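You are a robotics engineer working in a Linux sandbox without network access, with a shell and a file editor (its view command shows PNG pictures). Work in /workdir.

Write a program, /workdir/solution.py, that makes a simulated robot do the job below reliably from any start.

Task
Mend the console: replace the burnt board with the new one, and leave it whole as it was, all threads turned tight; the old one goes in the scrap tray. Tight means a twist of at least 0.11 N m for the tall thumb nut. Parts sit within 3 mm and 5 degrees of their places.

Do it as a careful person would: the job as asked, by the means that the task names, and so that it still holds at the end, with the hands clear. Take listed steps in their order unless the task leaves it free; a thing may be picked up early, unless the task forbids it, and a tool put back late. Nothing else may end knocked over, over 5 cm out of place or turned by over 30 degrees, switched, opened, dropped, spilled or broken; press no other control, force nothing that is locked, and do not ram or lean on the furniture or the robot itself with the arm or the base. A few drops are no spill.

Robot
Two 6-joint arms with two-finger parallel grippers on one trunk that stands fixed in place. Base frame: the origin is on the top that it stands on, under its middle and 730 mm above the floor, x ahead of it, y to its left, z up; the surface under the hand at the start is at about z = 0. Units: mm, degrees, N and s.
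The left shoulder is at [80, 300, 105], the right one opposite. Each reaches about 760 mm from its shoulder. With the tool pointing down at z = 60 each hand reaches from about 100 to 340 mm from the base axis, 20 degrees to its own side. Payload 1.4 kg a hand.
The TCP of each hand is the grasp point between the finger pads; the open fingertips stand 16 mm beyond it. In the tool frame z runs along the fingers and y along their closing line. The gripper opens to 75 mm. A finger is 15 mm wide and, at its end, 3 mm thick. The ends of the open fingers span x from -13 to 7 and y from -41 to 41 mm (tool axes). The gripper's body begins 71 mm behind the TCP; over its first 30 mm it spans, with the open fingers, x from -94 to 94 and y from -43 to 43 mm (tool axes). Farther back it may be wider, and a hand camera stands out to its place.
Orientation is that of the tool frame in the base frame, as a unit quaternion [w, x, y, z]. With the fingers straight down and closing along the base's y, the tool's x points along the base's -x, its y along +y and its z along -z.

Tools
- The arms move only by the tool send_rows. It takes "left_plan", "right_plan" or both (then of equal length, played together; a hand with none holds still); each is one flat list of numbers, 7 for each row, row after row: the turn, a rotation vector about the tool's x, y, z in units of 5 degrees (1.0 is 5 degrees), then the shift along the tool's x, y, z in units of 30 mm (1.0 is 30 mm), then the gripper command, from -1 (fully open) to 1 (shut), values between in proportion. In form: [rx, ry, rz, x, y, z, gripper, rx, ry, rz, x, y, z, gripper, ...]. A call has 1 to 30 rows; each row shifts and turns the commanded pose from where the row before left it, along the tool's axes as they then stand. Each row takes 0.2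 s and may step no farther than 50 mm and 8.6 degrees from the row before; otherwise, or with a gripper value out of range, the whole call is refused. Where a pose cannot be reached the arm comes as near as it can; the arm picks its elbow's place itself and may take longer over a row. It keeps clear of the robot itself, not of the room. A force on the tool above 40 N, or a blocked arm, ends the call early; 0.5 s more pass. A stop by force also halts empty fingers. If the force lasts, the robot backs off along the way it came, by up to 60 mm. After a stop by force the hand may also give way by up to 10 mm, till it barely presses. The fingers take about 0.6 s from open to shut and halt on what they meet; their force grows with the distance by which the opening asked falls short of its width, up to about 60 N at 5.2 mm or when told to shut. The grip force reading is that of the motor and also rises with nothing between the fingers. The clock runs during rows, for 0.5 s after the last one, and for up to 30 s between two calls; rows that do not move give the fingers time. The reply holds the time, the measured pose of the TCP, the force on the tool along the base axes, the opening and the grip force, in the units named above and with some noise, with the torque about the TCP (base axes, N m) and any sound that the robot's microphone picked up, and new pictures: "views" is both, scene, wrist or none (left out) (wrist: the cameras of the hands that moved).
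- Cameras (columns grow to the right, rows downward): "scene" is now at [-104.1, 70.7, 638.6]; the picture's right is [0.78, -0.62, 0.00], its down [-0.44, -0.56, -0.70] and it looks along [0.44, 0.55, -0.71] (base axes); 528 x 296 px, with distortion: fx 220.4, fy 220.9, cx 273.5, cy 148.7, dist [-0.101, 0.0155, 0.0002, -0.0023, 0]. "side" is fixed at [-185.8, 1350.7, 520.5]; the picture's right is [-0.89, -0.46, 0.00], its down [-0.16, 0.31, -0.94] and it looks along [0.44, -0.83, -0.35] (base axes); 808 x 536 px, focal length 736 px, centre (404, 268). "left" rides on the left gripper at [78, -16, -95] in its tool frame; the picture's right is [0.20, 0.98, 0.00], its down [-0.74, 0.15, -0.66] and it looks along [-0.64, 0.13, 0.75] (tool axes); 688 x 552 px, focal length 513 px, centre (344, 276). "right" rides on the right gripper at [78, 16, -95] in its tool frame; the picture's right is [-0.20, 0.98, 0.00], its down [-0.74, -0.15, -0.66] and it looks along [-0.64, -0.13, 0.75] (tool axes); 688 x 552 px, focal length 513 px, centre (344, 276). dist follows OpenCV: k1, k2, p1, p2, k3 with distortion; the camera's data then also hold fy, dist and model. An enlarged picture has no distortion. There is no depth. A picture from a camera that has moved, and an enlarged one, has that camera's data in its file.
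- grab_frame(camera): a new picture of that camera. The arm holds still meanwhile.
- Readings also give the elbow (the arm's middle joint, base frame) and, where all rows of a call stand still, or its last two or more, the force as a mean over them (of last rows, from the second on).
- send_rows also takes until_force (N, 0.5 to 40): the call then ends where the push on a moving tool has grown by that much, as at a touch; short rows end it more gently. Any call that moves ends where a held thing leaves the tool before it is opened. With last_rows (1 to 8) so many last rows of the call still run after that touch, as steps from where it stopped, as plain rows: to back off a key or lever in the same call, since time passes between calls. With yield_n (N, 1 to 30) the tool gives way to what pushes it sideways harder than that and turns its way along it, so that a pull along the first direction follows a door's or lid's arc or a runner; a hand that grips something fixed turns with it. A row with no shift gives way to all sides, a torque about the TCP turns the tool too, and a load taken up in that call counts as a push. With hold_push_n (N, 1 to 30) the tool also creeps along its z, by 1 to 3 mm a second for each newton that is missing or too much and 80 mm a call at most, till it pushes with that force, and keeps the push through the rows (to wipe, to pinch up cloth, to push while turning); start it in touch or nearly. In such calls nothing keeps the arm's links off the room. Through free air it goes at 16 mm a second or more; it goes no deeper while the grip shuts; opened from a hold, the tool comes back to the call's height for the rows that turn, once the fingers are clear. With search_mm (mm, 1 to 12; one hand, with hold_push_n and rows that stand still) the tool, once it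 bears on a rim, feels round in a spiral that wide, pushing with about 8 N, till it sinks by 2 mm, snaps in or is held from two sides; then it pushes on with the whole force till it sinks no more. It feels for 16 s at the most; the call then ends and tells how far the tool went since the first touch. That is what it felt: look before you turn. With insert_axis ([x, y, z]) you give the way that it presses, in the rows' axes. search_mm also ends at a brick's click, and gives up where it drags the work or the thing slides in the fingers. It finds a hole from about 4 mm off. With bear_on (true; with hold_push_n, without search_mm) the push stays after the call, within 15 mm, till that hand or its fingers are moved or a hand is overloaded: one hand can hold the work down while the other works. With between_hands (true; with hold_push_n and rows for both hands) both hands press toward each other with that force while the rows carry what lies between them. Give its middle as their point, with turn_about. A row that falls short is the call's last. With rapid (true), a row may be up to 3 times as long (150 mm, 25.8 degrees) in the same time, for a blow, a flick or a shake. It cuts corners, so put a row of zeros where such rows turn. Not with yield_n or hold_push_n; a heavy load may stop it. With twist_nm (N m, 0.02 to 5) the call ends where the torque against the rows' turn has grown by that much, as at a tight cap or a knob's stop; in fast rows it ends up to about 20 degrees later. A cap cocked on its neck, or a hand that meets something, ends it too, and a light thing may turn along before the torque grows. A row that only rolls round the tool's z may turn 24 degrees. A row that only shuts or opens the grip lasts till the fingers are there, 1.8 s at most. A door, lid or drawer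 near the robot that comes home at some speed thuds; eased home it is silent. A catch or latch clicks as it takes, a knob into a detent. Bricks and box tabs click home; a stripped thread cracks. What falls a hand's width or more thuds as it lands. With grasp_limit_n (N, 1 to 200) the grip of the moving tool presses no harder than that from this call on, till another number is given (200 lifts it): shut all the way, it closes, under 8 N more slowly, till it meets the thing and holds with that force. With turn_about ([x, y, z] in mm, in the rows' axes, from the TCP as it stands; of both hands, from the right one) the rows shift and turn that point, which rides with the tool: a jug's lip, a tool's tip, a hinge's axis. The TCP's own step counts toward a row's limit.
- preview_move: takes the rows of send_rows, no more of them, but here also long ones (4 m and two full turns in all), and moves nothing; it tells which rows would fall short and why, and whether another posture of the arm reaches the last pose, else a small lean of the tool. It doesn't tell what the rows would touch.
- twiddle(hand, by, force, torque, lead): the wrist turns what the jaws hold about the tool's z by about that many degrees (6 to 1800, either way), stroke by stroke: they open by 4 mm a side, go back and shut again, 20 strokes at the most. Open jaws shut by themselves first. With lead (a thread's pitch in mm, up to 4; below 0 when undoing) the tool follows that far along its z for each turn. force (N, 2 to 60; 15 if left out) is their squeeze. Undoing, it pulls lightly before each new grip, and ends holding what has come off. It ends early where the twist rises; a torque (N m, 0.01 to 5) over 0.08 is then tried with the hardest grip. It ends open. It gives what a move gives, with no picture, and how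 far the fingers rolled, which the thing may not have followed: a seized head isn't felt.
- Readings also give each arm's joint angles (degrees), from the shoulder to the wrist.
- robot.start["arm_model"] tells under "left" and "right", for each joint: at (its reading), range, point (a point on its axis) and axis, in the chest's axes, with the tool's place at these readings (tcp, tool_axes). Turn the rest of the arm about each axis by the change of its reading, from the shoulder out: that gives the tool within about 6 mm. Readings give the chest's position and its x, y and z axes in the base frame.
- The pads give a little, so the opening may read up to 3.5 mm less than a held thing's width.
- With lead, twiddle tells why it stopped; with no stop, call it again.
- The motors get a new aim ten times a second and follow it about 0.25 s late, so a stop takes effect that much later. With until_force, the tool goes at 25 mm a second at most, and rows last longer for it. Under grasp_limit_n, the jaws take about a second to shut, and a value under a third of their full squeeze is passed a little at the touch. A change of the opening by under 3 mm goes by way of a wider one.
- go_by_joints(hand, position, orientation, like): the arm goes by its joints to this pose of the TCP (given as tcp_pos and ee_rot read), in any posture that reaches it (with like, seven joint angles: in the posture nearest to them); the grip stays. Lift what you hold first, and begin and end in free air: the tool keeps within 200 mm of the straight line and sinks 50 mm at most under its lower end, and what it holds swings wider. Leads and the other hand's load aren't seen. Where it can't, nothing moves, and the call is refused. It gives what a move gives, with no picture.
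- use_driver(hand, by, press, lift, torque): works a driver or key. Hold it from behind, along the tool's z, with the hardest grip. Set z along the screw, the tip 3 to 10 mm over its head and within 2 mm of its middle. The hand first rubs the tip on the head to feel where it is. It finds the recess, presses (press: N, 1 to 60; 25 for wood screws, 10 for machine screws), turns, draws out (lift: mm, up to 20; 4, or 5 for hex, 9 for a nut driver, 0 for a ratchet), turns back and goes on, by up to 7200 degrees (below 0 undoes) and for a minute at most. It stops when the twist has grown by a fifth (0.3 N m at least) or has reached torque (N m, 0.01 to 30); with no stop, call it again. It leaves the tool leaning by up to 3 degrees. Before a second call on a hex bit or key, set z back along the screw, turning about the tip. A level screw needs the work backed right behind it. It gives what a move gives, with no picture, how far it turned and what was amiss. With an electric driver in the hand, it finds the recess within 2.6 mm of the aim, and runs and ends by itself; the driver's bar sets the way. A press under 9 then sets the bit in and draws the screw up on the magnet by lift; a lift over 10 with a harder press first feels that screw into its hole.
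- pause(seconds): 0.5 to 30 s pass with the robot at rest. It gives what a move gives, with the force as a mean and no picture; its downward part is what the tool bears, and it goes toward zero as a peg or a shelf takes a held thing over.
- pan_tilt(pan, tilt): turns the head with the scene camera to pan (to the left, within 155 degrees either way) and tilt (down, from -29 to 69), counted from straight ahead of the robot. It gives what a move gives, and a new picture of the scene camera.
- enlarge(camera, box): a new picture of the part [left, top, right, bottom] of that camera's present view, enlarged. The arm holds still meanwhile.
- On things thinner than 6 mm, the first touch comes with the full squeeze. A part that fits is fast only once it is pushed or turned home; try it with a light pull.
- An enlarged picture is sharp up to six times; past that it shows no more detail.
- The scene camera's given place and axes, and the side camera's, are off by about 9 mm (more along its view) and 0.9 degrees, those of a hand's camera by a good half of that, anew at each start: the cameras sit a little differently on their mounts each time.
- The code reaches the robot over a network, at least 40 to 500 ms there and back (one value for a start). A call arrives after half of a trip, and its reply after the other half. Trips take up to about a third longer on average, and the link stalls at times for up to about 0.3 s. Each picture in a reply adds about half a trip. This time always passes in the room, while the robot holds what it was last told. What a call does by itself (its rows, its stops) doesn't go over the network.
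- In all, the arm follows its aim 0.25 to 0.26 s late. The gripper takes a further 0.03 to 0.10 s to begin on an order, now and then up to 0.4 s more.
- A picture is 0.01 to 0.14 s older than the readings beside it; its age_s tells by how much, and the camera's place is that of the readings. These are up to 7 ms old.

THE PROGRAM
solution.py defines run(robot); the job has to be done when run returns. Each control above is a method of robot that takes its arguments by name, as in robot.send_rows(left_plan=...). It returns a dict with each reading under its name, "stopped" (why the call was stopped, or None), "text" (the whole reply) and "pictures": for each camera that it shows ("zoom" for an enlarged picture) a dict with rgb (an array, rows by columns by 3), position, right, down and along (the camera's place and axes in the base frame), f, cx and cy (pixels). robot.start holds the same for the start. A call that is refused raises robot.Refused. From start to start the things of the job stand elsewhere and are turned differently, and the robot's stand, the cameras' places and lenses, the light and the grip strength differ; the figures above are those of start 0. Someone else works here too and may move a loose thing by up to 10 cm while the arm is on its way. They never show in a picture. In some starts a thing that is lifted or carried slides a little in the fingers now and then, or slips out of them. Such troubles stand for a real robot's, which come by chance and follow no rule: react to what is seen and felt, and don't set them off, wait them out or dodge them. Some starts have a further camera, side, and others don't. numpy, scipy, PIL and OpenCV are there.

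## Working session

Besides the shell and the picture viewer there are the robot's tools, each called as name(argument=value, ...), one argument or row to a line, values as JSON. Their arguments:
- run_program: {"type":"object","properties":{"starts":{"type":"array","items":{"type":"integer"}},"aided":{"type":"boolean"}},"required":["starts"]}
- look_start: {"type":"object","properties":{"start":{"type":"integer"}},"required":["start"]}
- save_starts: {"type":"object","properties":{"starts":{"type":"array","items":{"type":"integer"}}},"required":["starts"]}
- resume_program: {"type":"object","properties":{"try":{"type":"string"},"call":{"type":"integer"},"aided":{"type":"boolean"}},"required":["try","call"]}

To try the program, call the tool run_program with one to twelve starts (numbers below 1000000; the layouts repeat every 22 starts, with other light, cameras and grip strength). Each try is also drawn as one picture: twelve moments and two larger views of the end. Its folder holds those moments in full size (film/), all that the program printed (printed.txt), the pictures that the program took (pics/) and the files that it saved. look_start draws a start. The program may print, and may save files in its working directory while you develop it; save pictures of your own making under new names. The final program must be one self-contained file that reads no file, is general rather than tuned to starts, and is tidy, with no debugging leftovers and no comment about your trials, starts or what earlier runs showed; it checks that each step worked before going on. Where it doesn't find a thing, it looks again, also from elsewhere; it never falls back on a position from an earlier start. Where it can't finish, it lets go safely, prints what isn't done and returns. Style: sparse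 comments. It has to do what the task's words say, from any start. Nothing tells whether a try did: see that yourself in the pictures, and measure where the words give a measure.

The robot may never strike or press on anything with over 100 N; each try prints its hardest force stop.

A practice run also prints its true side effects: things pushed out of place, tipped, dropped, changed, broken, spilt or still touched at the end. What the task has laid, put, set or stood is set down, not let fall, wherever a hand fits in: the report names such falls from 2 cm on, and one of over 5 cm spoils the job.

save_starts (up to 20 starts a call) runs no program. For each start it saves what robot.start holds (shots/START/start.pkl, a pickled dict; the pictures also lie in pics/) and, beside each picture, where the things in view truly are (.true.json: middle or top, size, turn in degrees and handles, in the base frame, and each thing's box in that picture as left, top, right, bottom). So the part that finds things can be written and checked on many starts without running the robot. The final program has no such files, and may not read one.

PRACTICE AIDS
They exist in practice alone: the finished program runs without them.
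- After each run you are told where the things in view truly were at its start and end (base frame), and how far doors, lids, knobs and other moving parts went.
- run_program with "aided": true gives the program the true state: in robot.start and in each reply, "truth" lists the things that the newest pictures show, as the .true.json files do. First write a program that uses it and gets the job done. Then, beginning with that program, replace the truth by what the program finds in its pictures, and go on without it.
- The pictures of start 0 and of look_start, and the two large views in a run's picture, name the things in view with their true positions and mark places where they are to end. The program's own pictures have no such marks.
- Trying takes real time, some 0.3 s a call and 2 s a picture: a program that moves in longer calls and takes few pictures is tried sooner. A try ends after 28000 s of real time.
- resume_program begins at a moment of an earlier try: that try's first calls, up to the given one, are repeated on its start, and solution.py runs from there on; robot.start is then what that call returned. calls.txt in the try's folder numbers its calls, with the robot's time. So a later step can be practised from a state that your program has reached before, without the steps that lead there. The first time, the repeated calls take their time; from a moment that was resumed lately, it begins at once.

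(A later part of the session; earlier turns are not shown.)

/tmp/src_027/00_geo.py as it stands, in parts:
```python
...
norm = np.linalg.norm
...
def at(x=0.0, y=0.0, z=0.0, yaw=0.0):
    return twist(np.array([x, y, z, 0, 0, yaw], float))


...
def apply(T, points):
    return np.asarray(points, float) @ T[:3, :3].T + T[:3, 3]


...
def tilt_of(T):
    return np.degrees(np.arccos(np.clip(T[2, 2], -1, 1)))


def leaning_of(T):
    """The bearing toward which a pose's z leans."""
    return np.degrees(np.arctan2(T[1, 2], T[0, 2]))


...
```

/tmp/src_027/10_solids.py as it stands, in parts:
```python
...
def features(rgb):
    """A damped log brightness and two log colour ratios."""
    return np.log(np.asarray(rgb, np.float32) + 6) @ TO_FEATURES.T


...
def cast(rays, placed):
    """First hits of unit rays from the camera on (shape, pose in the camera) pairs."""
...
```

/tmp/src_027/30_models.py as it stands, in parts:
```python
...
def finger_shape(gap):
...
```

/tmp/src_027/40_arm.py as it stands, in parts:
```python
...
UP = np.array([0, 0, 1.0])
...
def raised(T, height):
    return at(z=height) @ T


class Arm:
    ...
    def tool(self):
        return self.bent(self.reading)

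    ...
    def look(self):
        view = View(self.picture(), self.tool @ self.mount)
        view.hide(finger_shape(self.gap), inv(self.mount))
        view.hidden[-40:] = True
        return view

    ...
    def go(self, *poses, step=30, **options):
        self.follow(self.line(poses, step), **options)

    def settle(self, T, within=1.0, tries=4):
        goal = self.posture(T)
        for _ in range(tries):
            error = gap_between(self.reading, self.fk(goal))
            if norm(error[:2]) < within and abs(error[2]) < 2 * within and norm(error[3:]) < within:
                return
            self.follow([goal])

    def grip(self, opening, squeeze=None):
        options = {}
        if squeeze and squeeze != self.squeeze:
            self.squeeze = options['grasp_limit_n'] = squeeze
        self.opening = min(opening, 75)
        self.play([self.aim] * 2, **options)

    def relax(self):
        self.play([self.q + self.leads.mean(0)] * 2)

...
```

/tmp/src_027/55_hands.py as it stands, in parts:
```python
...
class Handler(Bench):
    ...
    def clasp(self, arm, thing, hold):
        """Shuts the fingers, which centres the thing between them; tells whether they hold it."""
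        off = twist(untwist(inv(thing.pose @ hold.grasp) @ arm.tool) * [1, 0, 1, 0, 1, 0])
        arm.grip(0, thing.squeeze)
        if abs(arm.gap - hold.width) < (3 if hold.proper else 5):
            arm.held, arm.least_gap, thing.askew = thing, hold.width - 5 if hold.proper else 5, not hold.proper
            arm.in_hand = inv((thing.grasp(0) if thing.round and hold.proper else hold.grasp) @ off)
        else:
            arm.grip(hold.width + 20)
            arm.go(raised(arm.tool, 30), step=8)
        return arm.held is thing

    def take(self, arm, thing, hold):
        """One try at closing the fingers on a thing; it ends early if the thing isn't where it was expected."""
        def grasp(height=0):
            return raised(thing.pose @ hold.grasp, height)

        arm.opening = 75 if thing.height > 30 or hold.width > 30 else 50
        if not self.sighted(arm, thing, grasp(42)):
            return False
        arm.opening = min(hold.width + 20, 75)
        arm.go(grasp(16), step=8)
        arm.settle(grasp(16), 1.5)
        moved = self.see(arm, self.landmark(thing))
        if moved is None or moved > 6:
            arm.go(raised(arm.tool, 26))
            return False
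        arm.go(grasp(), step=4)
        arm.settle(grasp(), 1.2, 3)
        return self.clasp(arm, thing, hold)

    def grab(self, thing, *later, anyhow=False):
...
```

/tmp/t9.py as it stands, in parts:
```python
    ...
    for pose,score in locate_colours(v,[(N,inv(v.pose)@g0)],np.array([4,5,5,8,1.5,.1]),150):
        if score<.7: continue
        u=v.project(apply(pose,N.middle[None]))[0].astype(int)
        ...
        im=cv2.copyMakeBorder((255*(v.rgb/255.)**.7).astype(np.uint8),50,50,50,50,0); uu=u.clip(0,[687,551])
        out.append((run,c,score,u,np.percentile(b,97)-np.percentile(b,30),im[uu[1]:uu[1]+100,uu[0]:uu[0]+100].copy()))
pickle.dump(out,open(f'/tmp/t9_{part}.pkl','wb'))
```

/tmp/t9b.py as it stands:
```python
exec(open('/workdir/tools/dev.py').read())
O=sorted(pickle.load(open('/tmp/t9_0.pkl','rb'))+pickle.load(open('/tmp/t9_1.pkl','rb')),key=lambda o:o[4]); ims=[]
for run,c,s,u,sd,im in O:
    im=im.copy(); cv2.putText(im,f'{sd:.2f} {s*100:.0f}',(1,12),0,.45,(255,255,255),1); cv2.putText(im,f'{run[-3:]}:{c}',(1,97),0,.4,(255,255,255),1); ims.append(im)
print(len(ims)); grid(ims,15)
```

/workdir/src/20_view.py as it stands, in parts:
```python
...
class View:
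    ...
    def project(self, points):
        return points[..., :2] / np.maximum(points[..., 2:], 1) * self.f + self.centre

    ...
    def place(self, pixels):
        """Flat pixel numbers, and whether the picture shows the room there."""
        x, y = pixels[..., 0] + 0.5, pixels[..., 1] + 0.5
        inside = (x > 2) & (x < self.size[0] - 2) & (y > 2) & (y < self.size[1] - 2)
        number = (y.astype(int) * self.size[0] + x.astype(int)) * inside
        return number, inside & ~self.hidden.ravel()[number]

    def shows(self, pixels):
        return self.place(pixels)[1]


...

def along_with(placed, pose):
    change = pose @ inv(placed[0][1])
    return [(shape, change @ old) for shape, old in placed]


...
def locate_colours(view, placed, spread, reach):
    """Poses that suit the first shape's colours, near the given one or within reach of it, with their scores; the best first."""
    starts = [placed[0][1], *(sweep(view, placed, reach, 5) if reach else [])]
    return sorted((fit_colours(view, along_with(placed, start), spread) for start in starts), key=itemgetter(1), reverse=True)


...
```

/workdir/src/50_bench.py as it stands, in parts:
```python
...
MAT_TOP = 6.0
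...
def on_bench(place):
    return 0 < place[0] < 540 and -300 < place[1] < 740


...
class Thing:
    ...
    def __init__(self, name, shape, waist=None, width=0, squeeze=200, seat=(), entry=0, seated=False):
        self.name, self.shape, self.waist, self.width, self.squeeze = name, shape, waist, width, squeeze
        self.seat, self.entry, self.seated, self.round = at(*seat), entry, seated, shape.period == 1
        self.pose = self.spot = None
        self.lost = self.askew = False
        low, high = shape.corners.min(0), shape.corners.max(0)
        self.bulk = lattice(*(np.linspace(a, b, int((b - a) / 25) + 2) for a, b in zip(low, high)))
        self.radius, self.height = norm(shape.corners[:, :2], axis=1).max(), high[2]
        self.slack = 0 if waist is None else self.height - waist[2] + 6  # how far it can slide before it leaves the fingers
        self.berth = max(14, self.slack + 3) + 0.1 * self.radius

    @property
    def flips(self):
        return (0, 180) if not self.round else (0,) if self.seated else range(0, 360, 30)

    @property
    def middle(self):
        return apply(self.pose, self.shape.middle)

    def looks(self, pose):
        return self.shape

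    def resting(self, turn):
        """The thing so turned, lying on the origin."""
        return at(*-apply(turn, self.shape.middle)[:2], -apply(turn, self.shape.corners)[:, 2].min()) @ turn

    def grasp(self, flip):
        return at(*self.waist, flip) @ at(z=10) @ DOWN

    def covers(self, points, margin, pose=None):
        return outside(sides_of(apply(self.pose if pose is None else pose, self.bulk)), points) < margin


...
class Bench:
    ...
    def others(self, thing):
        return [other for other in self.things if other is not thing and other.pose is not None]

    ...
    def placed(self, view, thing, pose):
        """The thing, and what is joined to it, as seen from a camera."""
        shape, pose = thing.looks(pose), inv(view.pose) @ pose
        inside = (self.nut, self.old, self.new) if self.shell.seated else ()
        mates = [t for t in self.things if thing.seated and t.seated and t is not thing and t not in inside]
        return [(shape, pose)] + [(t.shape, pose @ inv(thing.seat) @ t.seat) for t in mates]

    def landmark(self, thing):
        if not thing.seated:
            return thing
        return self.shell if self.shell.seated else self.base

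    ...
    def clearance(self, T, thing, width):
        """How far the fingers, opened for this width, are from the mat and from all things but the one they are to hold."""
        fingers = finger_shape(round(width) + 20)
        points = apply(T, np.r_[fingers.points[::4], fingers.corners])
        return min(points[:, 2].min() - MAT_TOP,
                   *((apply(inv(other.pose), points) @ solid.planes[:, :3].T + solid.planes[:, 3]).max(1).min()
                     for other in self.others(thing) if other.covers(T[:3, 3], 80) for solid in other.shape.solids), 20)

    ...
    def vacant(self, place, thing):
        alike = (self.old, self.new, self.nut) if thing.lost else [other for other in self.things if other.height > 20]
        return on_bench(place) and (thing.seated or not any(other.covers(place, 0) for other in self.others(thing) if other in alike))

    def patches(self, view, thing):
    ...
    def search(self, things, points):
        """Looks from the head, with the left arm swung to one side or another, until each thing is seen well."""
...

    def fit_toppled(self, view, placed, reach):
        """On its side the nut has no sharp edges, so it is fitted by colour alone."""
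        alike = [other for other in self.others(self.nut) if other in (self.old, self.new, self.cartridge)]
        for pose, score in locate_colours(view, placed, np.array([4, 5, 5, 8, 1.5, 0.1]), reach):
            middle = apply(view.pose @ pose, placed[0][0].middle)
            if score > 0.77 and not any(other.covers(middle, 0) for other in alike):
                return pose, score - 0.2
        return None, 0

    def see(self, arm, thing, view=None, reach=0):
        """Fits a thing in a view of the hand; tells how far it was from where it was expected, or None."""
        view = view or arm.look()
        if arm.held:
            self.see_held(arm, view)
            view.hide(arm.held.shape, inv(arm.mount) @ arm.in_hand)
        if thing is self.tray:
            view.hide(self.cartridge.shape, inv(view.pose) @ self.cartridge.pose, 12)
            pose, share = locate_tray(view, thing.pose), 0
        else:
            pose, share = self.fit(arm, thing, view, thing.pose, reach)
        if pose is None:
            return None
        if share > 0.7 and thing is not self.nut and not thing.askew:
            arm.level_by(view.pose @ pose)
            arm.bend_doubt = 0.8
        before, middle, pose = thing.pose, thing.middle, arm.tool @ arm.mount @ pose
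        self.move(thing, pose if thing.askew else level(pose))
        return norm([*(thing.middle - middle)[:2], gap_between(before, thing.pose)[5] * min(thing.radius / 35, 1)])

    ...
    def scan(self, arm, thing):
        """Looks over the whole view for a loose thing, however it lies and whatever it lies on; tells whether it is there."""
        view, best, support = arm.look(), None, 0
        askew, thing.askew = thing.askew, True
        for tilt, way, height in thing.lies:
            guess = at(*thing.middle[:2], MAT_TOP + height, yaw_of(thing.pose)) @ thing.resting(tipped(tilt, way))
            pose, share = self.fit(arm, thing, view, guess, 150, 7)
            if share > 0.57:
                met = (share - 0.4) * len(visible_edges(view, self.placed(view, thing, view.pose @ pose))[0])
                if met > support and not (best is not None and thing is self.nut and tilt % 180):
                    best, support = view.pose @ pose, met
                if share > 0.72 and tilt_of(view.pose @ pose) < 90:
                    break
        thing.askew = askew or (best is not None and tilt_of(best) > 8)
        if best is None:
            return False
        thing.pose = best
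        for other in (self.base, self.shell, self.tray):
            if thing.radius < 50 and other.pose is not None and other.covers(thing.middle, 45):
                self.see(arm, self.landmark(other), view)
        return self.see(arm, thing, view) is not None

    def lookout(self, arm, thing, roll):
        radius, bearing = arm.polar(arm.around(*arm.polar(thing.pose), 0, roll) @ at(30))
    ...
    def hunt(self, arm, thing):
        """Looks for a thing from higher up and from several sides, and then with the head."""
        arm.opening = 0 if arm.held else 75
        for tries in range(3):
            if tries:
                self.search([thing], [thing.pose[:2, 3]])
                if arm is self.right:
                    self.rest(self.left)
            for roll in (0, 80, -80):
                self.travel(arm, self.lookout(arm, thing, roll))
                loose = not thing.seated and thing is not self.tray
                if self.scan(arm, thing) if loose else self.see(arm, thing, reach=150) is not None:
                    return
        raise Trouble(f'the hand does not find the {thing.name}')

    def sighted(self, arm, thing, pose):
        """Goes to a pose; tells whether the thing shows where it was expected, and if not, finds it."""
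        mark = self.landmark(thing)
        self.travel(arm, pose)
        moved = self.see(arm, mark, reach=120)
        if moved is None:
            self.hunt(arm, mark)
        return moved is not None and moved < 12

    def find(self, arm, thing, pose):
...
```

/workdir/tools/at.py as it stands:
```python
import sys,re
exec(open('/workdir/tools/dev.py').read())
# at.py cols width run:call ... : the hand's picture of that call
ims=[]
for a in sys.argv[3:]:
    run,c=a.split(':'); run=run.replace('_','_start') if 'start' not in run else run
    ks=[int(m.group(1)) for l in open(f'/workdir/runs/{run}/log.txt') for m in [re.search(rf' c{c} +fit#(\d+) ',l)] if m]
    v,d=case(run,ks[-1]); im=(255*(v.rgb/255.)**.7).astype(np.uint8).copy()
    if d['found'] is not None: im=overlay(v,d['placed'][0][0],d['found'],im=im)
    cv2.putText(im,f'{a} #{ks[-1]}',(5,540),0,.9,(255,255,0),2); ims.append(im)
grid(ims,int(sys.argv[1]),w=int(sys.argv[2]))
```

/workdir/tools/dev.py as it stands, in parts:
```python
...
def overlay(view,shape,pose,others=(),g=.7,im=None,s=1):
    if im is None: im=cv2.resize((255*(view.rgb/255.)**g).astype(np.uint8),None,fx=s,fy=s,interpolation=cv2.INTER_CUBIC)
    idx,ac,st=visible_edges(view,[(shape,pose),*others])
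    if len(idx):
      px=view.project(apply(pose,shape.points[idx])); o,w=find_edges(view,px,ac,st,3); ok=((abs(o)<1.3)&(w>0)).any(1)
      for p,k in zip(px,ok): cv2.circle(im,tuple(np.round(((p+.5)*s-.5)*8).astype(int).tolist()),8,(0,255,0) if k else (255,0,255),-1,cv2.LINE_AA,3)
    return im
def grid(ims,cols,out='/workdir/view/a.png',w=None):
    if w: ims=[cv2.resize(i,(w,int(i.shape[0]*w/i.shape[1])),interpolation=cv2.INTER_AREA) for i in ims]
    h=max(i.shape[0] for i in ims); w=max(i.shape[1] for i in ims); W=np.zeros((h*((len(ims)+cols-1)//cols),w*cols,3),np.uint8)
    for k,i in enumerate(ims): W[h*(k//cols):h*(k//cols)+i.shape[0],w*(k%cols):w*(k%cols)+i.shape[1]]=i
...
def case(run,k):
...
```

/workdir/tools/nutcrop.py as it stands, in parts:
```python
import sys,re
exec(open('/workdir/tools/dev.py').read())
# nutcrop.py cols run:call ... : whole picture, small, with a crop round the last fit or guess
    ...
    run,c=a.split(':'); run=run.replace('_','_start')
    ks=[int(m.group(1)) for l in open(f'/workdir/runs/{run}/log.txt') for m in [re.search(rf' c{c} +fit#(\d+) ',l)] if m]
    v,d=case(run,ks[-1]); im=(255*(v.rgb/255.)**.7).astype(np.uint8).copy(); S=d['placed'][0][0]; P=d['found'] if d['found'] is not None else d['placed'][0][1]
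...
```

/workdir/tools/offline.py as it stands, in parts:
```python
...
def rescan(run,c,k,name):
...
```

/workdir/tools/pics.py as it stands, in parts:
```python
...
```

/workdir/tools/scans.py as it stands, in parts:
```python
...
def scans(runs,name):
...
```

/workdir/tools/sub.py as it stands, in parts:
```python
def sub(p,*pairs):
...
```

View /workdir/view/a.png

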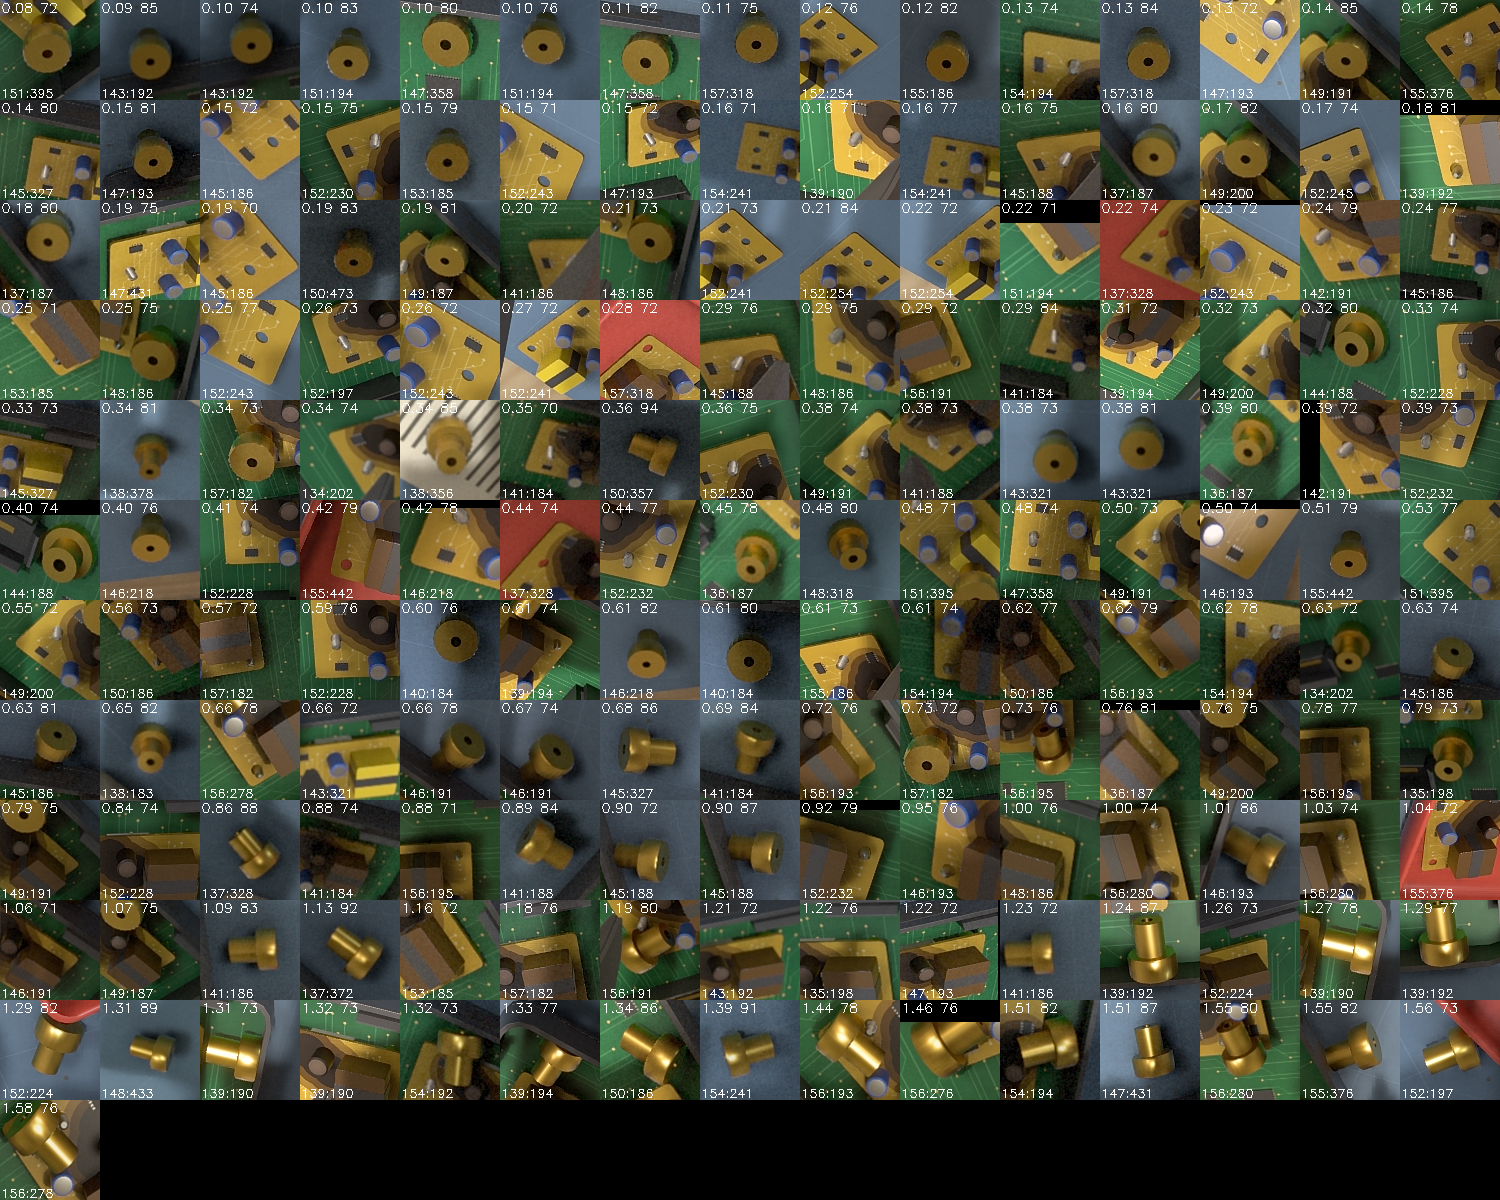

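```bash
cd /workdir; export OMP_NUM_THREADS=1; sed -i 's/np.percentile(b,97)-np.percentile(b,30)/np.percentile(b,99)-np.percentile(b,80)/; s/if score<.7: continue/if score<.74: continue/' /tmp/t9.py; (timeout 570 python3 /tmp/t9.py 0 & timeout 570 python3 /tmp/t9.py 1; wait); python3 /tmp/t9b.py
```

```text
100
```

View /workdir/view/a.png

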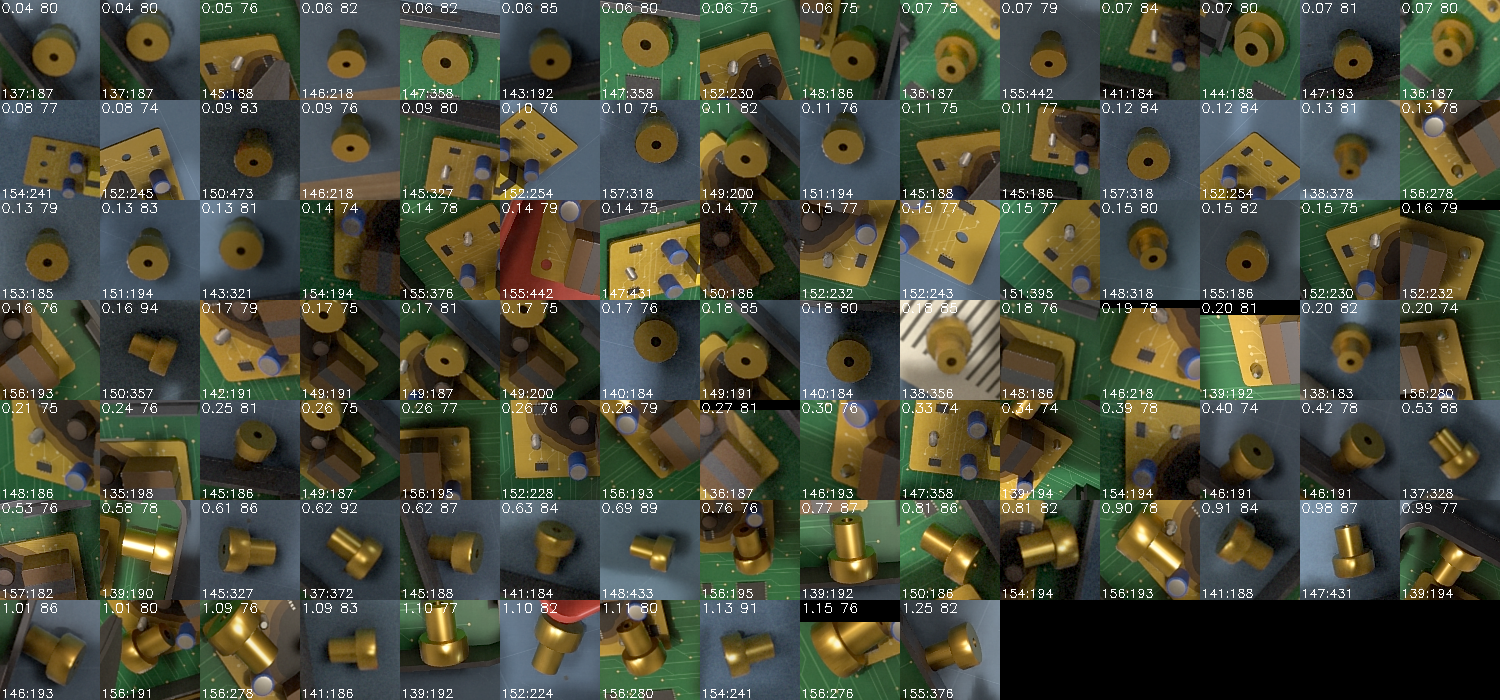

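```bash
cd /workdir; export OMP_NUM_THREADS=1; PYTHONPATH=tools python3 - <<'E'
from sub import sub
sub('src/20_view.py',("""def along_with(placed, pose):""",'''def glint(view, shape, pose):
    """How much the brightest streak on a shape stands out from the rest of its colour."""
    number, shown = view.place(view.project(apply(pose, 0.8 * shape.wire + 0.2 * shape.middle)))
    number = number[shown & (view.likeness[shape.solids[0].colour, number] > 0.5)]
    return np.ptp(np.percentile(view.features[..., 0].ravel()[number], [80, 99])) if len(number) > 50 else 0


def along_with(placed, pose):'''))
s=open('src/50_bench.py').read()
a=s.index("    def fit_toppled("); b=s.index("    def see(self")
s=s[:a]+'''    def fit_toppled(self, view, placed, reach):
        """On its side the nut has no sharp edges, so it is told by its colour and its glint."""
        found = [(score + np.clip(0.45 * glint(view, placed[0][0], pose) - 0.04, 0, 0.13), pose)
                 for pose, score in locate_colours(view, placed, np.array([4, 5, 5, 8, 1.5, 0.1]), reach)]
        score, pose = max(found, key=itemgetter(0))
        return (self.rested(view, self.nut, pose), score - 0.25) if score > 0.86 else (None, 0)

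    def rested(self, view, thing, pose):
        """A pose in a camera, moved along the line of sight to where the thing lies on what is under it."""
        poses = [at(*share * apply(pose, thing.shape.middle)) @ pose for share in np.arange(-0.2, 0.2, 0.005)]
        points = np.array([apply(view.pose @ pose, thing.shape.wire[::23]) for pose in poses])
        rays = points.reshape(-1, 3) - 1e4 * UP
        rays /= norm(rays, axis=1)[:, None]
        depth = cast(rays, [(other.shape, at(z=-1e4) @ other.pose) for other in self.others(thing) if other is not self.tray])[0]
        floor = np.maximum(1e4 + depth * rays[:, 2], MAT_TOP).reshape(len(poses), -1)
        return poses[np.argmax(points[..., 2].min(1) <= np.median(floor, 1))]

'''+s[b:]
open('src/50_bench.py','w').write(s)
sub('src/50_bench.py',
("        self.lost = self.askew = False\n","        self.lost = self.askew = self.confirmed = False\n"),
('''    @property
    def middle(self):
        return apply(self.pose, self.shape.middle)
''','''    @property
    def middle(self):
        return apply(self.pose, self.shape.middle)

    @property
    def play(self):
        """How much wider than it the fingers open."""
        return 20 if self.seated or self.height > 30 else 13
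'''),
("fingers = finger_shape(round(width) + 20)","fingers = finger_shape(round(width) + thing.play)"),
("""        alike = (self.old, self.new, self.nut) if thing.lost else [other for other in self.things if other.height > 20]
        return on_bench(place) and (thing.seated or not any(other.covers(place, 0) for other in self.others(thing) if other in alike))
""","""        rivals = [other for other in self.others(thing) if other.height < 20 or not (thing.lost or thing.askew)]
        return on_bench(place) and (thing.seated or not any(other.covers(place, 0) for other in rivals))
"""),
("""        view, best, support = arm.look(), None, 0
        askew, thing.askew = thing.askew, True
""","""        view, best, support = arm.look(), None, 0
        before, middle, askew, thing.askew = thing.pose, thing.middle, thing.askew, True
"""),
("""            if share > 0.57:
                met""","""            if share > 0.57 and (thing.radius > 50 or view.shows(view.project(apply(pose, thing.shape.middle)))):
                met"""),
("""        return self.see(arm, thing, view) is not None

""","""        if self.see(arm, thing, view) is None:
            thing.pose = before
            return False
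        thing.confirmed = norm((thing.middle - middle)[:2]) < 10
        return True

"""),
("""        arm.opening = 0 if arm.held else 75
        for tries in range(3):
            if tries:
                self.search([thing], [thing.pose[:2, 3]])
""","""        arm.opening, last_place = 0 if arm.held else 75, thing.pose[:2, 3]
        for tries in range(3):
            if tries:
                self.search([thing], [last_place])
"""),
("""        \"\"\"Goes to a pose; tells whether the thing shows where it was expected, and if not, finds it.\"\"\"
""","""        \"\"\"Goes to a pose; tells whether the thing is where it was expected, and if not, finds it.
        A place that has been confirmed from above counts even if the thing doesn't show from here.\"\"\"
"""),
("""        if moved is None:
            self.hunt(arm, mark)
        return moved is not None and moved < 12
""","""        if moved is None and not mark.confirmed:
            self.hunt(arm, mark)
            return False
        return (moved or 0) < 12
"""))
sub('src/55_hands.py',
("""        arm.grip(0, thing.squeeze)
        if abs""","""        arm.grip(0, thing.squeeze)
        thing.confirmed = False
        if abs"""),
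("            arm.grip(hold.width + 20)\n","            arm.grip(hold.width + thing.play)\n"),
("arm.opening = min(hold.width + 20, 75)","arm.opening = min(hold.width + thing.play, 75)"),
("""        if moved is None or moved > 6:
            arm.go(raised(arm.tool, 26))
            return False
        arm.go(grasp(), step=4)
        arm.settle(grasp(), 1.2, 3)
        return self.clasp(arm, thing, hold)
""","""        if thing.confirmed if moved is None else moved < 6:
            for _ in range(2):
                arm.go(grasp(), step=4)
                if arm.tool[2, 3] < grasp(7)[2, 3]:
                    arm.settle(grasp(), 1.2, 3)
                    return self.clasp(arm, thing, hold)
                arm.relax()
                arm.grip(hold.width + 5)
            thing.askew, thing.confirmed = not thing.seated, False
            arm.go(grasp(42), step=8)
            self.hunt(arm, self.landmark(thing))
        else:
            arm.go(raised(arm.tool, 26))
        return False
"""))
E
cat > /tmp/t5.py <<'E'
exec(open('/workdir/tools/offline.py').read())
name=sys.argv[1]; runs=sorted(os.path.basename(r) for r in glob.glob('/workdir/runs/02[67]_start*'))[int(sys.argv[3])::2]; S=scans(runs,name); R=[]
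for run,c,k,ok,txt in [s for r in runs for s in [s for s in S if s[0]==r][:int(sys.argv[2])]]:
    t0=time.time(); job,t,v,r=rescan(run,c,k,name); R.append((run,c,k,name,r,t.pose,[(o.name,o.pose) for o in job.things]))
    print(run[-3:],c,re.sub(r'\s+',' ',txt)[:40] if ok else '-','=>',*([t.middle.round(),f'tilt {tilt_of(t.pose):3.0f} dir {leaning_of(t.pose):4.0f}'] if r else ['NONE']),f'{time.time()-t0:.0f}s',flush=True)
pickle.dump(R,open(f'/tmp/t5_{name[:3]}{sys.argv[3]}.pkl','wb'))
E
(timeout 570 python3 /tmp/t5.py "thumb nut" 4 0 >/tmp/o1 2>&1 & timeout 570 python3 /tmp/t5.py "thumb nut" 4 1 >/tmp/o2 2>&1; wait); sort /tmp/o1 /tmp/o2 | cut -c1-120
```

```text
134 202 180.0 [398.8 281. 17. 98.4] => [399. 281.  28.] tilt 180 dir  -82 4s
135 198 180.0 [344.5 279.7 16.7 86.7] => [344. 280.  28.] tilt 180 dir   90 3s
136 187 180.0 [324.2 271.2 14.4 78.4] => [323. 271.  25.] tilt 179 dir  174 2s
137 187 0.0 [280.9 316.3 6.8 73.9] => [280. 316.  18.] tilt   0 dir   23 0s
137 328 77.0 [283.6 401.8 3.2 67.6] => [280. 396.  13.] tilt  80 dir   69 3s
137 372 - => [272. 317.  12.] tilt  80 dir   66 4s
137 374 - => [272. 316.  14.] tilt  80 dir   66 3s
138 183 180.0 [197.2 104.1 8.6 24.7] => [197. 104.  20.] tilt 180 dir  -43 4s
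138 356 180.0 [236.8 -29.1 30.2 -23. ] => [237. -29.  42.] tilt 180 dir -108 4s
138 378 180.0 [ 266.3 -104.5 11.8 31.5] => [ 266. -104.   23.] tilt 180 dir  -51 4s
138 434 180.0 [ 296.8 -104.9 12.8 33.4] => [ 296. -104.   25.] tilt 180 dir  -57 3s
139 190 - => [296. 302.  18.] tilt  81 dir   98 4s
139 192 - => [293. 304.  19.] tilt  80 dir  100 3s
139 194 - => [289. 302.  22.] tilt  79 dir  -32 3s
139 211 - => [295. 304.  16.] tilt  81 dir   95 4s
140 184 0.0 [396.4 298.5 10.1 109.3] => [396. 299.  21.] tilt   0 dir  -10 0s
141 184 - => [311. 325.  13.] tilt  80 dir -177 4s
141 186 - => [312. 328.  13.] tilt  82 dir -179 3s
141 188 - => [314. 323.  12.] tilt  81 dir -180 3s
141 196 - => [311. 327.  13.] tilt  80 dir  180 4s
142 191 180.0 [298.9 285.5 14.4 84.5] => [299. 285.  26.] tilt 180 dir   85 3s
143 192 0.0 [292.8 287. 7.4 96.3] => [293. 287.  18.] tilt   0 dir  177 1s
143 321 0.0 [271.5 275.6 9.9 26.6] => [272. 276.  20.] tilt   0 dir  110 1s
144 188 180.0 [329.3 268.4 14.5 90. ] => [329. 268.  25.] tilt 180 dir   79 3s
145 186 - => NONE 3s
145 188 77.0 [330.9 314.9 7.5 170.3] => [340. 316.  12.] tilt  79 dir  167 3s
145 327 - => [297. 322.  12.] tilt  80 dir  -84 3s
145 329 - => NONE 3s
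146 191 - => NONE 3s
146 193 tilt 78 dir 150 [337.3 315.5 11.8] => [337. 315.  13.] tilt  78 dir  156 2s
146 218 tilt 0 dir 87 [482.3 168.3 18.7] => [482. 168.  19.] tilt   0 dir   87 0s
147 193 tilt 0 dir 163 [349.2 234.3 20. ] => [349. 234.  20.] tilt   0 dir  160 1s
147 358 tilt 0 dir -149 [377.1 268. 27.1] => [377. 268.  27.] tilt   0 dir -124 4s
147 431 tilt 81 dir 2 [335.4 211.2 12.1] => [335. 212.  13.] tilt  80 dir   -1 3s
147 549 tilt 81 dir -112 [286. 74.4 12.1] => [286.  74.  13.] tilt  81 dir -111 2s
148 186 tilt 0 dir -74 [353.9 295.8 25. ] => [354. 296.  25.] tilt   0 dir  -64 2s
148 318 tilt 180 dir -66 [350.4 352.9 19.3] => [350. 353.  20.] tilt 180 dir  -31 2s
148 433 tilt 78 dir 31 [303.3 -97.1 13. ] => [303. -97.  13.] tilt  79 dir   29 2s
148 462 tilt 0 dir 83 [298.3 -87.7 22.4] => [298. -88.  23.] tilt   0 dir   82 0s
149 187 tilt 81 dir -12 [331.4 283.9 24.3] => NONE 3s
149 191 tilt 0 dir 159 [329.3 282.7 22. ] => [329. 283.  22.] tilt   0 dir  153 4s
149 200 tilt 0 dir -96 [329.2 281.6 23.4] => [328. 282.  26.] tilt   0 dir  170 4s
149 209 tilt 0 dir -130 [329.7 281.8 22.9] => [330. 282.  23.] tilt   0 dir -139 4s
150 186 tilt 79 dir 80 [291.3 300.8 14.5] => [288. 301.  19.] tilt  79 dir   89 2s
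150 357 tilt 79 dir 131 [337.7 635.3 16.6] => [339. 636.  13.] tilt  80 dir  127 2s
150 473 tilt 0 dir -92 [338.6 635.9 22.6] => [338. 635.  23.] tilt   0 dir -101 0s
150 488 tilt 81 dir 62 [346.3 357.8 30.9] => NONE 3s
151 194 tilt 1 dir -112 [455.1 372.4 18.7] => [455. 372.  19.] tilt   1 dir -128 1s
151 395 tilt 0 dir 127 [408.5 311.4 49.1] => [409. 311.  49.] tilt   0 dir  128 2s
152 197 tilt 81 dir 85 [253.5 173.7 14.6] => [254. 173.  13.] tilt  82 dir   86 4s
152 224 tilt 0 dir -43 [327.4 235.9 23.2] => [259. 184.  13.] tilt  80 dir  141 4s
152 228 - => NONE 3s
152 230 - => NONE 2s
153 185 tilt 0 dir -124 [376.6 443.1 18.5] => [376. 443.  19.] tilt   0 dir -124 1s
154 192 - => [346. 346.  18.] tilt  81 dir  -44 4s
154 194 tilt 81 dir -160 [349.3 345.3 24. ] => [349. 346.  22.] tilt  81 dir -162 3s
154 241 tilt 81 dir -94 [290.8 138.7 12.6] => [291. 139.  12.] tilt  81 dir  -97 2s
154 456 tilt 0 dir 141 [300.4 103.1 20.5] => [300. 103.  20.] tilt   0 dir  143 0s
155 186 tilt 0 dir -114 [280.7 372.7 19.2] => [281. 373.  19.] tilt   0 dir -116 0s
155 376 tilt 80 dir -117 [293.8 352.9 11.9] => NONE 3s
155 442 tilt 0 dir -130 [421.5 533.3 20. ] => [421. 533.  20.] tilt   0 dir -130 0s
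156 191 - => NONE 3s
156 193 - => [383. 241.  27.] tilt  80 dir   14 3s
156 195 - => NONE 3s
156 234 - => NONE 3s
157 182 tilt 0 dir -106 [318.5 233.8 40.3] => [319. 234.  40.] tilt   0 dir -110 2s
157 318 tilt 0 dir -111 [280.8 357.8 21.6] => [281. 358.  21.] tilt   0 dir -105 0s
```

```bash
cd /workdir; export OMP_NUM_THREADS=1; python3 tools/at.py 4 380 027_155:376 027_150:488 026_145:329 027_156:191; grep -E "TROUBLE|INJECTED|SCAN|PINCH|PLACE|CLASP|STEP|see thumb|MISFIT|feel_in" runs/027_start147/log.txt | sed 's/array//g; s/  */ /g' | cut -c1-130 | awk '/STEP 6/{f=1} /STEP 7/{f=0} f'; echo;  grep -E "TROUBLE|INJECTED|SCAN|PINCH|PLACE|CLASP|STEP|MISFIT|feel_in|HELD" runs/027_start157/log.txt | sed 's/array//g; s/  */ /g' | cut -c1-130 | awk '/STEP 6/{f=1} /STEP 7/{f=0} f'
```

```text
 705.5 c338 STEP 6 turn the thumb nut tight
 712.0 c340 see thumb nut [310. 196.3 9.4 -11. ] 6.7 bend [ 2. -3.7]
 717.7 c344 see thumb nut [314.8 195.2 7.7 -11.8] 4.9 bend [ 2. -3.7]
 729.0 c350 INJECTED drop thumb nut 20 22
 736.5 c352 TROUBLE the thumb nut has slipped from the fingers ['insert', 'find', '<genexpr>', 'sighted', 'travel', 'travel', 'go'
 741.5 c356 MISFIT thumb nut None
 748.2 c358 see thumb nut [377.1 268. 16.1 97.6] tilt 0 0.5 bend [ 2.3 -4.3]
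 748.2 c358 SCAN thumb nut True tilt 0 dir -149 [377.1 268. 27.1]
 748.2 c358 STEP 6 turn the thumb nut tight
 756.6 c360 see thumb nut [369.9 274.8 10.8 97.7] tilt 0 9.9 bend [ 2.3 -4.3]
 763.4 c364 see thumb nut [369.9 274.8 10.8 97.7] tilt 0 None bend [ 2.3 -4.3]
 767.4 c367 see thumb nut [373.3 275.6 12.1 97.2] tilt 0 3.5 bend [ 2.3 -4.3]
 770.5 c369 see thumb nut [373.5 274.7 10.9 97. ] tilt 0 0.9 bend [ 2.3 -4.3]
 784.4 c374 CLASP thumb nut False True 18.2
 786.4 c376 see thumb nut [372.5 276.9 10.7 96.8] tilt 0 2.4 bend [ 2.3 -4.3]
 791.0 c379 see thumb nut [372.8 275.9 9.5 96.4] tilt 0 1.0 bend [ 2.3 -4.3]
 817.0 c388 > feel_in 
 890.5 c418 TROUBLE the thumb nut has swung round in the fingers ['_run_module_as_main', '_run_code', '<module>', 'fasten', 'start
 890.5 c418 PLACE thumb nut [330. 195. 6. 64.9] tilt 0 lean 20
 909.2 c427 see thumb nut [334.1 193.7 17.6 65.4] None bend [ 2.5 -4.2]
 918.5 c431 see thumb nut [324.5 210.9 10.4 5.6] tilt 81 2.9 bend [ 2.5 -4.2]
 918.5 c431 SCAN thumb nut True tilt 81 dir 2 [335.4 211.2 12.1]
 918.5 c431 STEP 6 turn the thumb nut tight
 918.5 c431 PINCH thumb nut (([337. , 211.5, 25.4, 2. , -0. , -0. ]), 'w 18.4 theta 81 room 3.4', ([-3. , 0.2, 13.2]))
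 927.2 c433 see thumb nut [320.4 210.5 9. 5.6] tilt 81 4.2 bend [ 2.5 -4.2]
 931.8 c436 see thumb nut [323.5 206.6 14.9 5.5] tilt 81 4.7 bend [ 2.5 -4.2]
 939.7 c440 CLASP thumb nut True False 18.4
 944.3 c533 PLACE thumb nut [ 287.9 81.3 9.8 -113.9] tilt 39 lean 42
1022.9 c549 see thumb nut [ 290.1 84.5 10.3 -113.9] tilt 81 0.5 bend [ 2.5 -4.2]
1022.9 c549 SCAN thumb nut True tilt 81 dir -112 [286. 74.4 12.1]
1022.9 c550 PINCH thumb nut (([ 287.1, 75. , 24.9, -117.9, -16.1, -30.5]), 'w 18.7 theta 44 room 3.0', ([-5.9, 1.3, 5. ]))
1034.8 c552 see thumb nut [ 295.4 91.4 12. -114. ] tilt 81 8.6 bend [ 2.5 -4.2]
1039.6 c555 see thumb nut [ 295.6 90.5 14.1 -114.1] tilt 82 1.5 bend [ 2.5 -4.2]
1046.2 c558 CLASP thumb nut True False 18.7
1051.1 c562 PLACE thumb nut [284.9 92.2 7.2 -93.5] tilt 11 lean 32
1087.9 c580 see thumb nut [286.2 98.5 9.6 -92.9] tilt 0 1.9 bend [ 2.5 -4.2]
1087.9 c580 SCAN thumb nut True tilt 0 dir -141 [286.2 98.5 20.6]
1091.2 c582 see thumb nut [285.4 98.5 9.2 -92.7] tilt 0 0.9 bend [ 2.5 -4.2]
1097.2 c586 see thumb nut [286.9 97. 8.2 -92.8] tilt 0 2.2 bend [ 2.5 -4.2]
1120.2 c597 > feel_in 
1446.3 c729 MISFIT thumb nut [-0.8 -0. 0.4 0. -0. -0.1]

 558.8 c303 STEP 6 turn the thumb nut tight
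 575.2 c312 INJECTED drop thumb nut 3 14
 578.8 c314 TROUBLE the thumb nut has slipped from the fingers ['insert', 'find', '<genexpr>', 'sighted', 'travel', 'travel', 'go'
 583.9 c318 SCAN thumb nut True tilt 0 dir -111 [280.8 357.8 21.6]
 583.9 c318 STEP 6 turn the thumb nut tight
 601.8 c330 HELD off [ 2.5 -0.1 20.8 0.3 0.2 -0.1] inhand [ 0.9 0.1 0.3 0.1 -0.4 0.1]
 601.8 c330 > feel_in 
 604.4 c332 HELD off [ 1.1 -2. 14.8 -0.3 -1.4 0.5] inhand [ 2.3 -0.1 -1.7 -0.5 1.2 0.1]
 607.7 c334 HELD off [ 0.2 -0. 10.3 0.1 9.5 -0.1] inhand [ 6.4 -0.3 -2.4 -0.1 -8.6 0. ]
 610.9 c336 HELD off [-3.9 0.8 10.7 0.2 -6.9 -0.6] inhand [ 1.5 -0. -0.4 -0. -0.6 0. ]
 613.9 c338 HELD off [ 7.8 1.7 -0.9 0.1 3.4 0.9] inhand [ 6.4 -0.3 -4.2 -0.1 -5.6 0. ]
 617.0 c340 HELD off [-4.5 -1.9 8.5 -0.2 -4.2 -0.4] inhand [ 1.8 -0.1 -0.9 -0.2 -0.6 -0. ]
 619.5 c342 HELD off [ 5.2 1.1 1.9 -0. 3.9 0.5] inhand [ 6.2 -0.4 -3.8 -0.3 -5.8 0. ]
 622.6 c344 HELD off [-2.5 0.7 8.3 0.1 0.9 -0.4] inhand [ 5.4 -0.5 -2.7 -0.3 -6.1 -0. ]
 651.7 c354 HELD off [-0.2 -1.3 27.1 0. -6.2 -0.3] inhand [ 1.9 0.1 -0.2 0.1 0.2 -0. ]
 651.7 c354 > feel_in 
 653.6 c356 HELD off [ 3.1 1. 16.6 0.2 -1.2 0.4] inhand [ 1.6 0.1 0.2 0.3 0.1 -0. ]
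 656.4 c358 HELD off [ 0.5 0.6 8.3 -0.4 5.4 -0.3] inhand [ 5.2 -0.2 -1.7 0. -5. -0.1]
 659.6 c360 HELD off [-2.1 0.1 6.5 -0.3 3.4 -0.4] inhand [ 7. -0.2 -2.5 -0.1 -7.3 0. ]
 662.7 c362 HELD off [-0.8 1.2 6.2 0.4 -1.5 0.3] inhand [ 6.1 -0.4 -2.5 -0.3 -5.6 0. ]
 666.1 c364 HELD off [ 2.3 -1.4 3.8 0. 4.8 0.3] inhand [ 10.3 -0.4 -3.8 -0.1 -11.2 -0. ]
 669.8 c366 HELD off [-4. -0.6 6.5 -0.2 -3.6 -0.5] inhand [ 7.3 -0.4 -3.3 -0.2 -6.6 0.1]
 672.8 c368 HELD off [ 2.2 -2.6 7.9 -0.3 -1.8 0.4] inhand [ 6.2 -0.4 -2.5 -0.2 -5.9 -0. ]
 700.7 c378 HELD off [-1.6 1.1 24.4 0.7 -5.5 -0.4] inhand [ 2. 0.1 -0.2 0.2 -0.5 -0. ]
 700.7 c378 > feel_in 
 702.8 c380 HELD off [ 2.3 0.6 13.4 -0.5 3.8 0.4] inhand [ 5.2 -0.4 -2.1 -0. -4.9 -0. ]
 706.5 c382 HELD off [-4. 1.2 13.5 0.4 -3.3 -0.1] inhand [ 1.9 0.1 0.1 0.3 -0.6 -0. ]
 708.4 c384 HELD off [3.2 1.4 2.8 0. 0.6 0.4] inhand [ 4.1 -0.3 -2.3 -0.2 -2.2 0.1]
 712.2 c386 HELD off [-1.5 1.5 3.8 0.4 5.4 -0.3] inhand [ 6.3 -0.3 -2.1 -0. -7. -0. ]
 716.0 c388 HELD off [-1.9 0.1 6.2 0.2 1.2 -0. ] inhand [ 6.7 -0.3 -2.3 -0.2 -7.5 0. ]
 719.2 c390 HELD off [ 1.2 0.6 6.6 -0.1 -2.5 0.4] inhand [ 5.2 -0.4 -2. -0.1 -5. 0. ]
 723.2 c392 HELD off [ 2.8 -2.6 4.7 -0.5 13.4 -0.2] inhand [ 13. -0.4 -2. 0. -19.3 -0.1]
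 752.3 c402 HELD off [-3.1 0.4 20.9 0.3 6.9 -0.1] inhand [ 14.3 -0.7 0.1 -0.1 -25.7 0. ]
 752.3 c402 TROUBLE the thumb nut has swung round in the fingers ['_run_module_as_main', '_run_code', '<module>', 'fasten', 'start
 752.3 c403 PLACE thumb nut [315. 360. 6. 87.3] tilt 0 lean 26
 757.1 c405 HELD off [132.9 15.3 -5.6 1.1 -15.6 0.1] inhand [ 8.3 -0.5 -2.9 -0.2 -9.9 0. ]
 770.9 c414 STEP 6 turn the thumb nut tight
 793.9 c427 HELD off [ 0.6 -0.1 20.3 0.3 8.4 -0.5] inhand [ 1.3 0. -1.9 -0. -8.7 -0. ]
 793.9 c427 > feel_in 
 798.4 c429 HELD off [-2.7 1.4 15.2 0.7 -8.4 -0.1] inhand [-1.9 0.1 -3.4 0.5 1. -0. ]
 800.4 c431 HELD off [4.2 3.2 8.8 0.2 8.4 1. ] inhand [ 2.4 -0.2 -2.9 -0.1 -9.1 -0. ]
 804.2 c433 HELD off [-4.6 0.3 6.7 0.3 -8.7 -0.5] inhand [-1.8 0.1 -3.6 0.3 1.1 -0. ]
 807.3 c435 HELD off [ 4.8 -1.1 5.5 -0.4 -2.1 0.9] inhand [-1.8 0.1 -3.6 0.3 1.1 -0. ]
 810.9 c437 HELD off [-3.8 -1.8 5.3 -0.3 1. -0.4] inhand [-1.8 0.1 -3.6 0.3 1.1 -0. ]
 814.5 c439 HELD off [ 0.9 1.4 5.8 0. -0.5 0.2] inhand [-2. 0.1 -3.6 0.3 1.5 0. ]
 817.1 c441 HELD off [ 1.5 -3.2 7.4 -0.6 -0.4 0.3] inhand [-2.2 0.1 -3.1 0.5 1.4 -0.1]
1143.5 c582 MISFIT thumb nut [ 0.8 0.1 0.4 -0. 0. 0.4]
```

View /workdir/view/a.png

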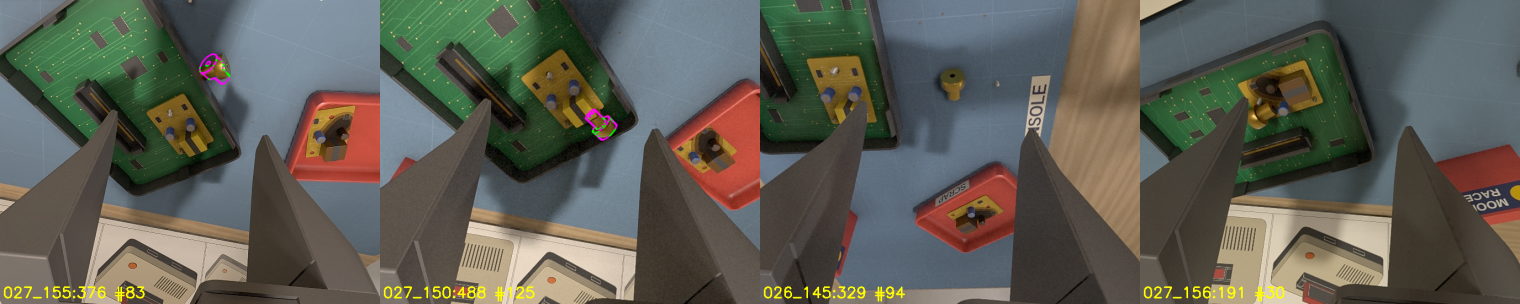

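```bash
cd /workdir; export OMP_NUM_THREADS=1; cat > tools/heldcrop.py <<'E'
import sys,re
exec(open('/workdir/tools/dev.py').read())
ims=[]
for a in sys.argv[2:]:
    run,c=a.split(':'); run=run.replace('_','_start')
    ks=[int(m.group(1)) for l in open(f'/workdir/runs/{run}/log.txt') for m in [re.search(rf' c{c} +fit#(\d+) thumb',l)] if m]
    cs=[case(run,k) for k in ks]; v,d=max(cs,key=lambda c:c[1]['share']*(c[1]['found'] is not None)); S=d['placed'][0][0]; P=d['found'] if d['found'] is not None else d['placed'][0][1]
    u=v.project(apply(cs[0][1]['placed'][0][1],S.middle[None]))[0].astype(int); im=overlay(v,S,P,s=2)[2*u[1]-180:2*u[1]+180,2*u[0]-180:2*u[0]+180].copy()
    cv2.putText(im,f"{a} {d['share']:.2f}",(5,350),0,.7,(255,255,0),2); ims.append(im)
grid(ims,int(sys.argv[1]))
E
python3 tools/heldcrop.py 4 027_157:{330,332,334,336,338,340,342,344,392,402,427,429}; grep -E "HELD|feel_in" runs/027_start147/log.txt | awk '/ c(38[0-9]|39[0-9]|4[01][0-9]) /' | sed 's/  */ /g' | cut -c1-120
```

```text
 817.0 c388 HELD off [-0.4 -1.1 24.5 -0.4 -0. -0.5] inhand [-0.5 0. -1.7 0. -0.2 0. ]
 817.0 c388 > feel_in 
 822.0 c390 HELD off [ 1. -2.5 17.6 -0.4 0.1 0. ] inhand [-0.5 0. -1.7 0. -0.2 0. ]
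 826.5 c392 HELD off [ 7. -1.3 16. -0.4 -4.3 0.4] inhand [4.2 0.1 2.7 0. 4.2 0. ]
 831.0 c394 HELD off [ 2. -0.2 6.2 0. -0.9 0. ] inhand [4.2 0.1 2.7 0. 4.2 0. ]
 835.1 c396 HELD off [-9. -0.2 0.9 0.3 -9.6 -0.4] inhand [-9. 0.5 -0.7 0.3 13.8 0. ]
 839.2 c398 HELD off [ 4.9 -0.4 7.6 -0.2 -1.4 0.7] inhand [-7.1 0.1 2.1 0.1 13.9 0. ]
 843.3 c400 HELD off [ 6.3 2.3 8.5 0.2 8.1 -0.1] inhand [ 2.3 0.2 5.3 -0.1 6.3 0. ]
 847.5 c402 HELD off [-2.8 -0.2 7.5 0. 0.9 -0.4] inhand [ 2.3 0.2 5.3 -0.1 6.3 0. ]
 890.5 c418 HELD off [ -6.6 -1.6 21.7 0.3 -13.8 0.4] inhand [-10.4 0.1 5. 0.1 19.9 0. ]
```

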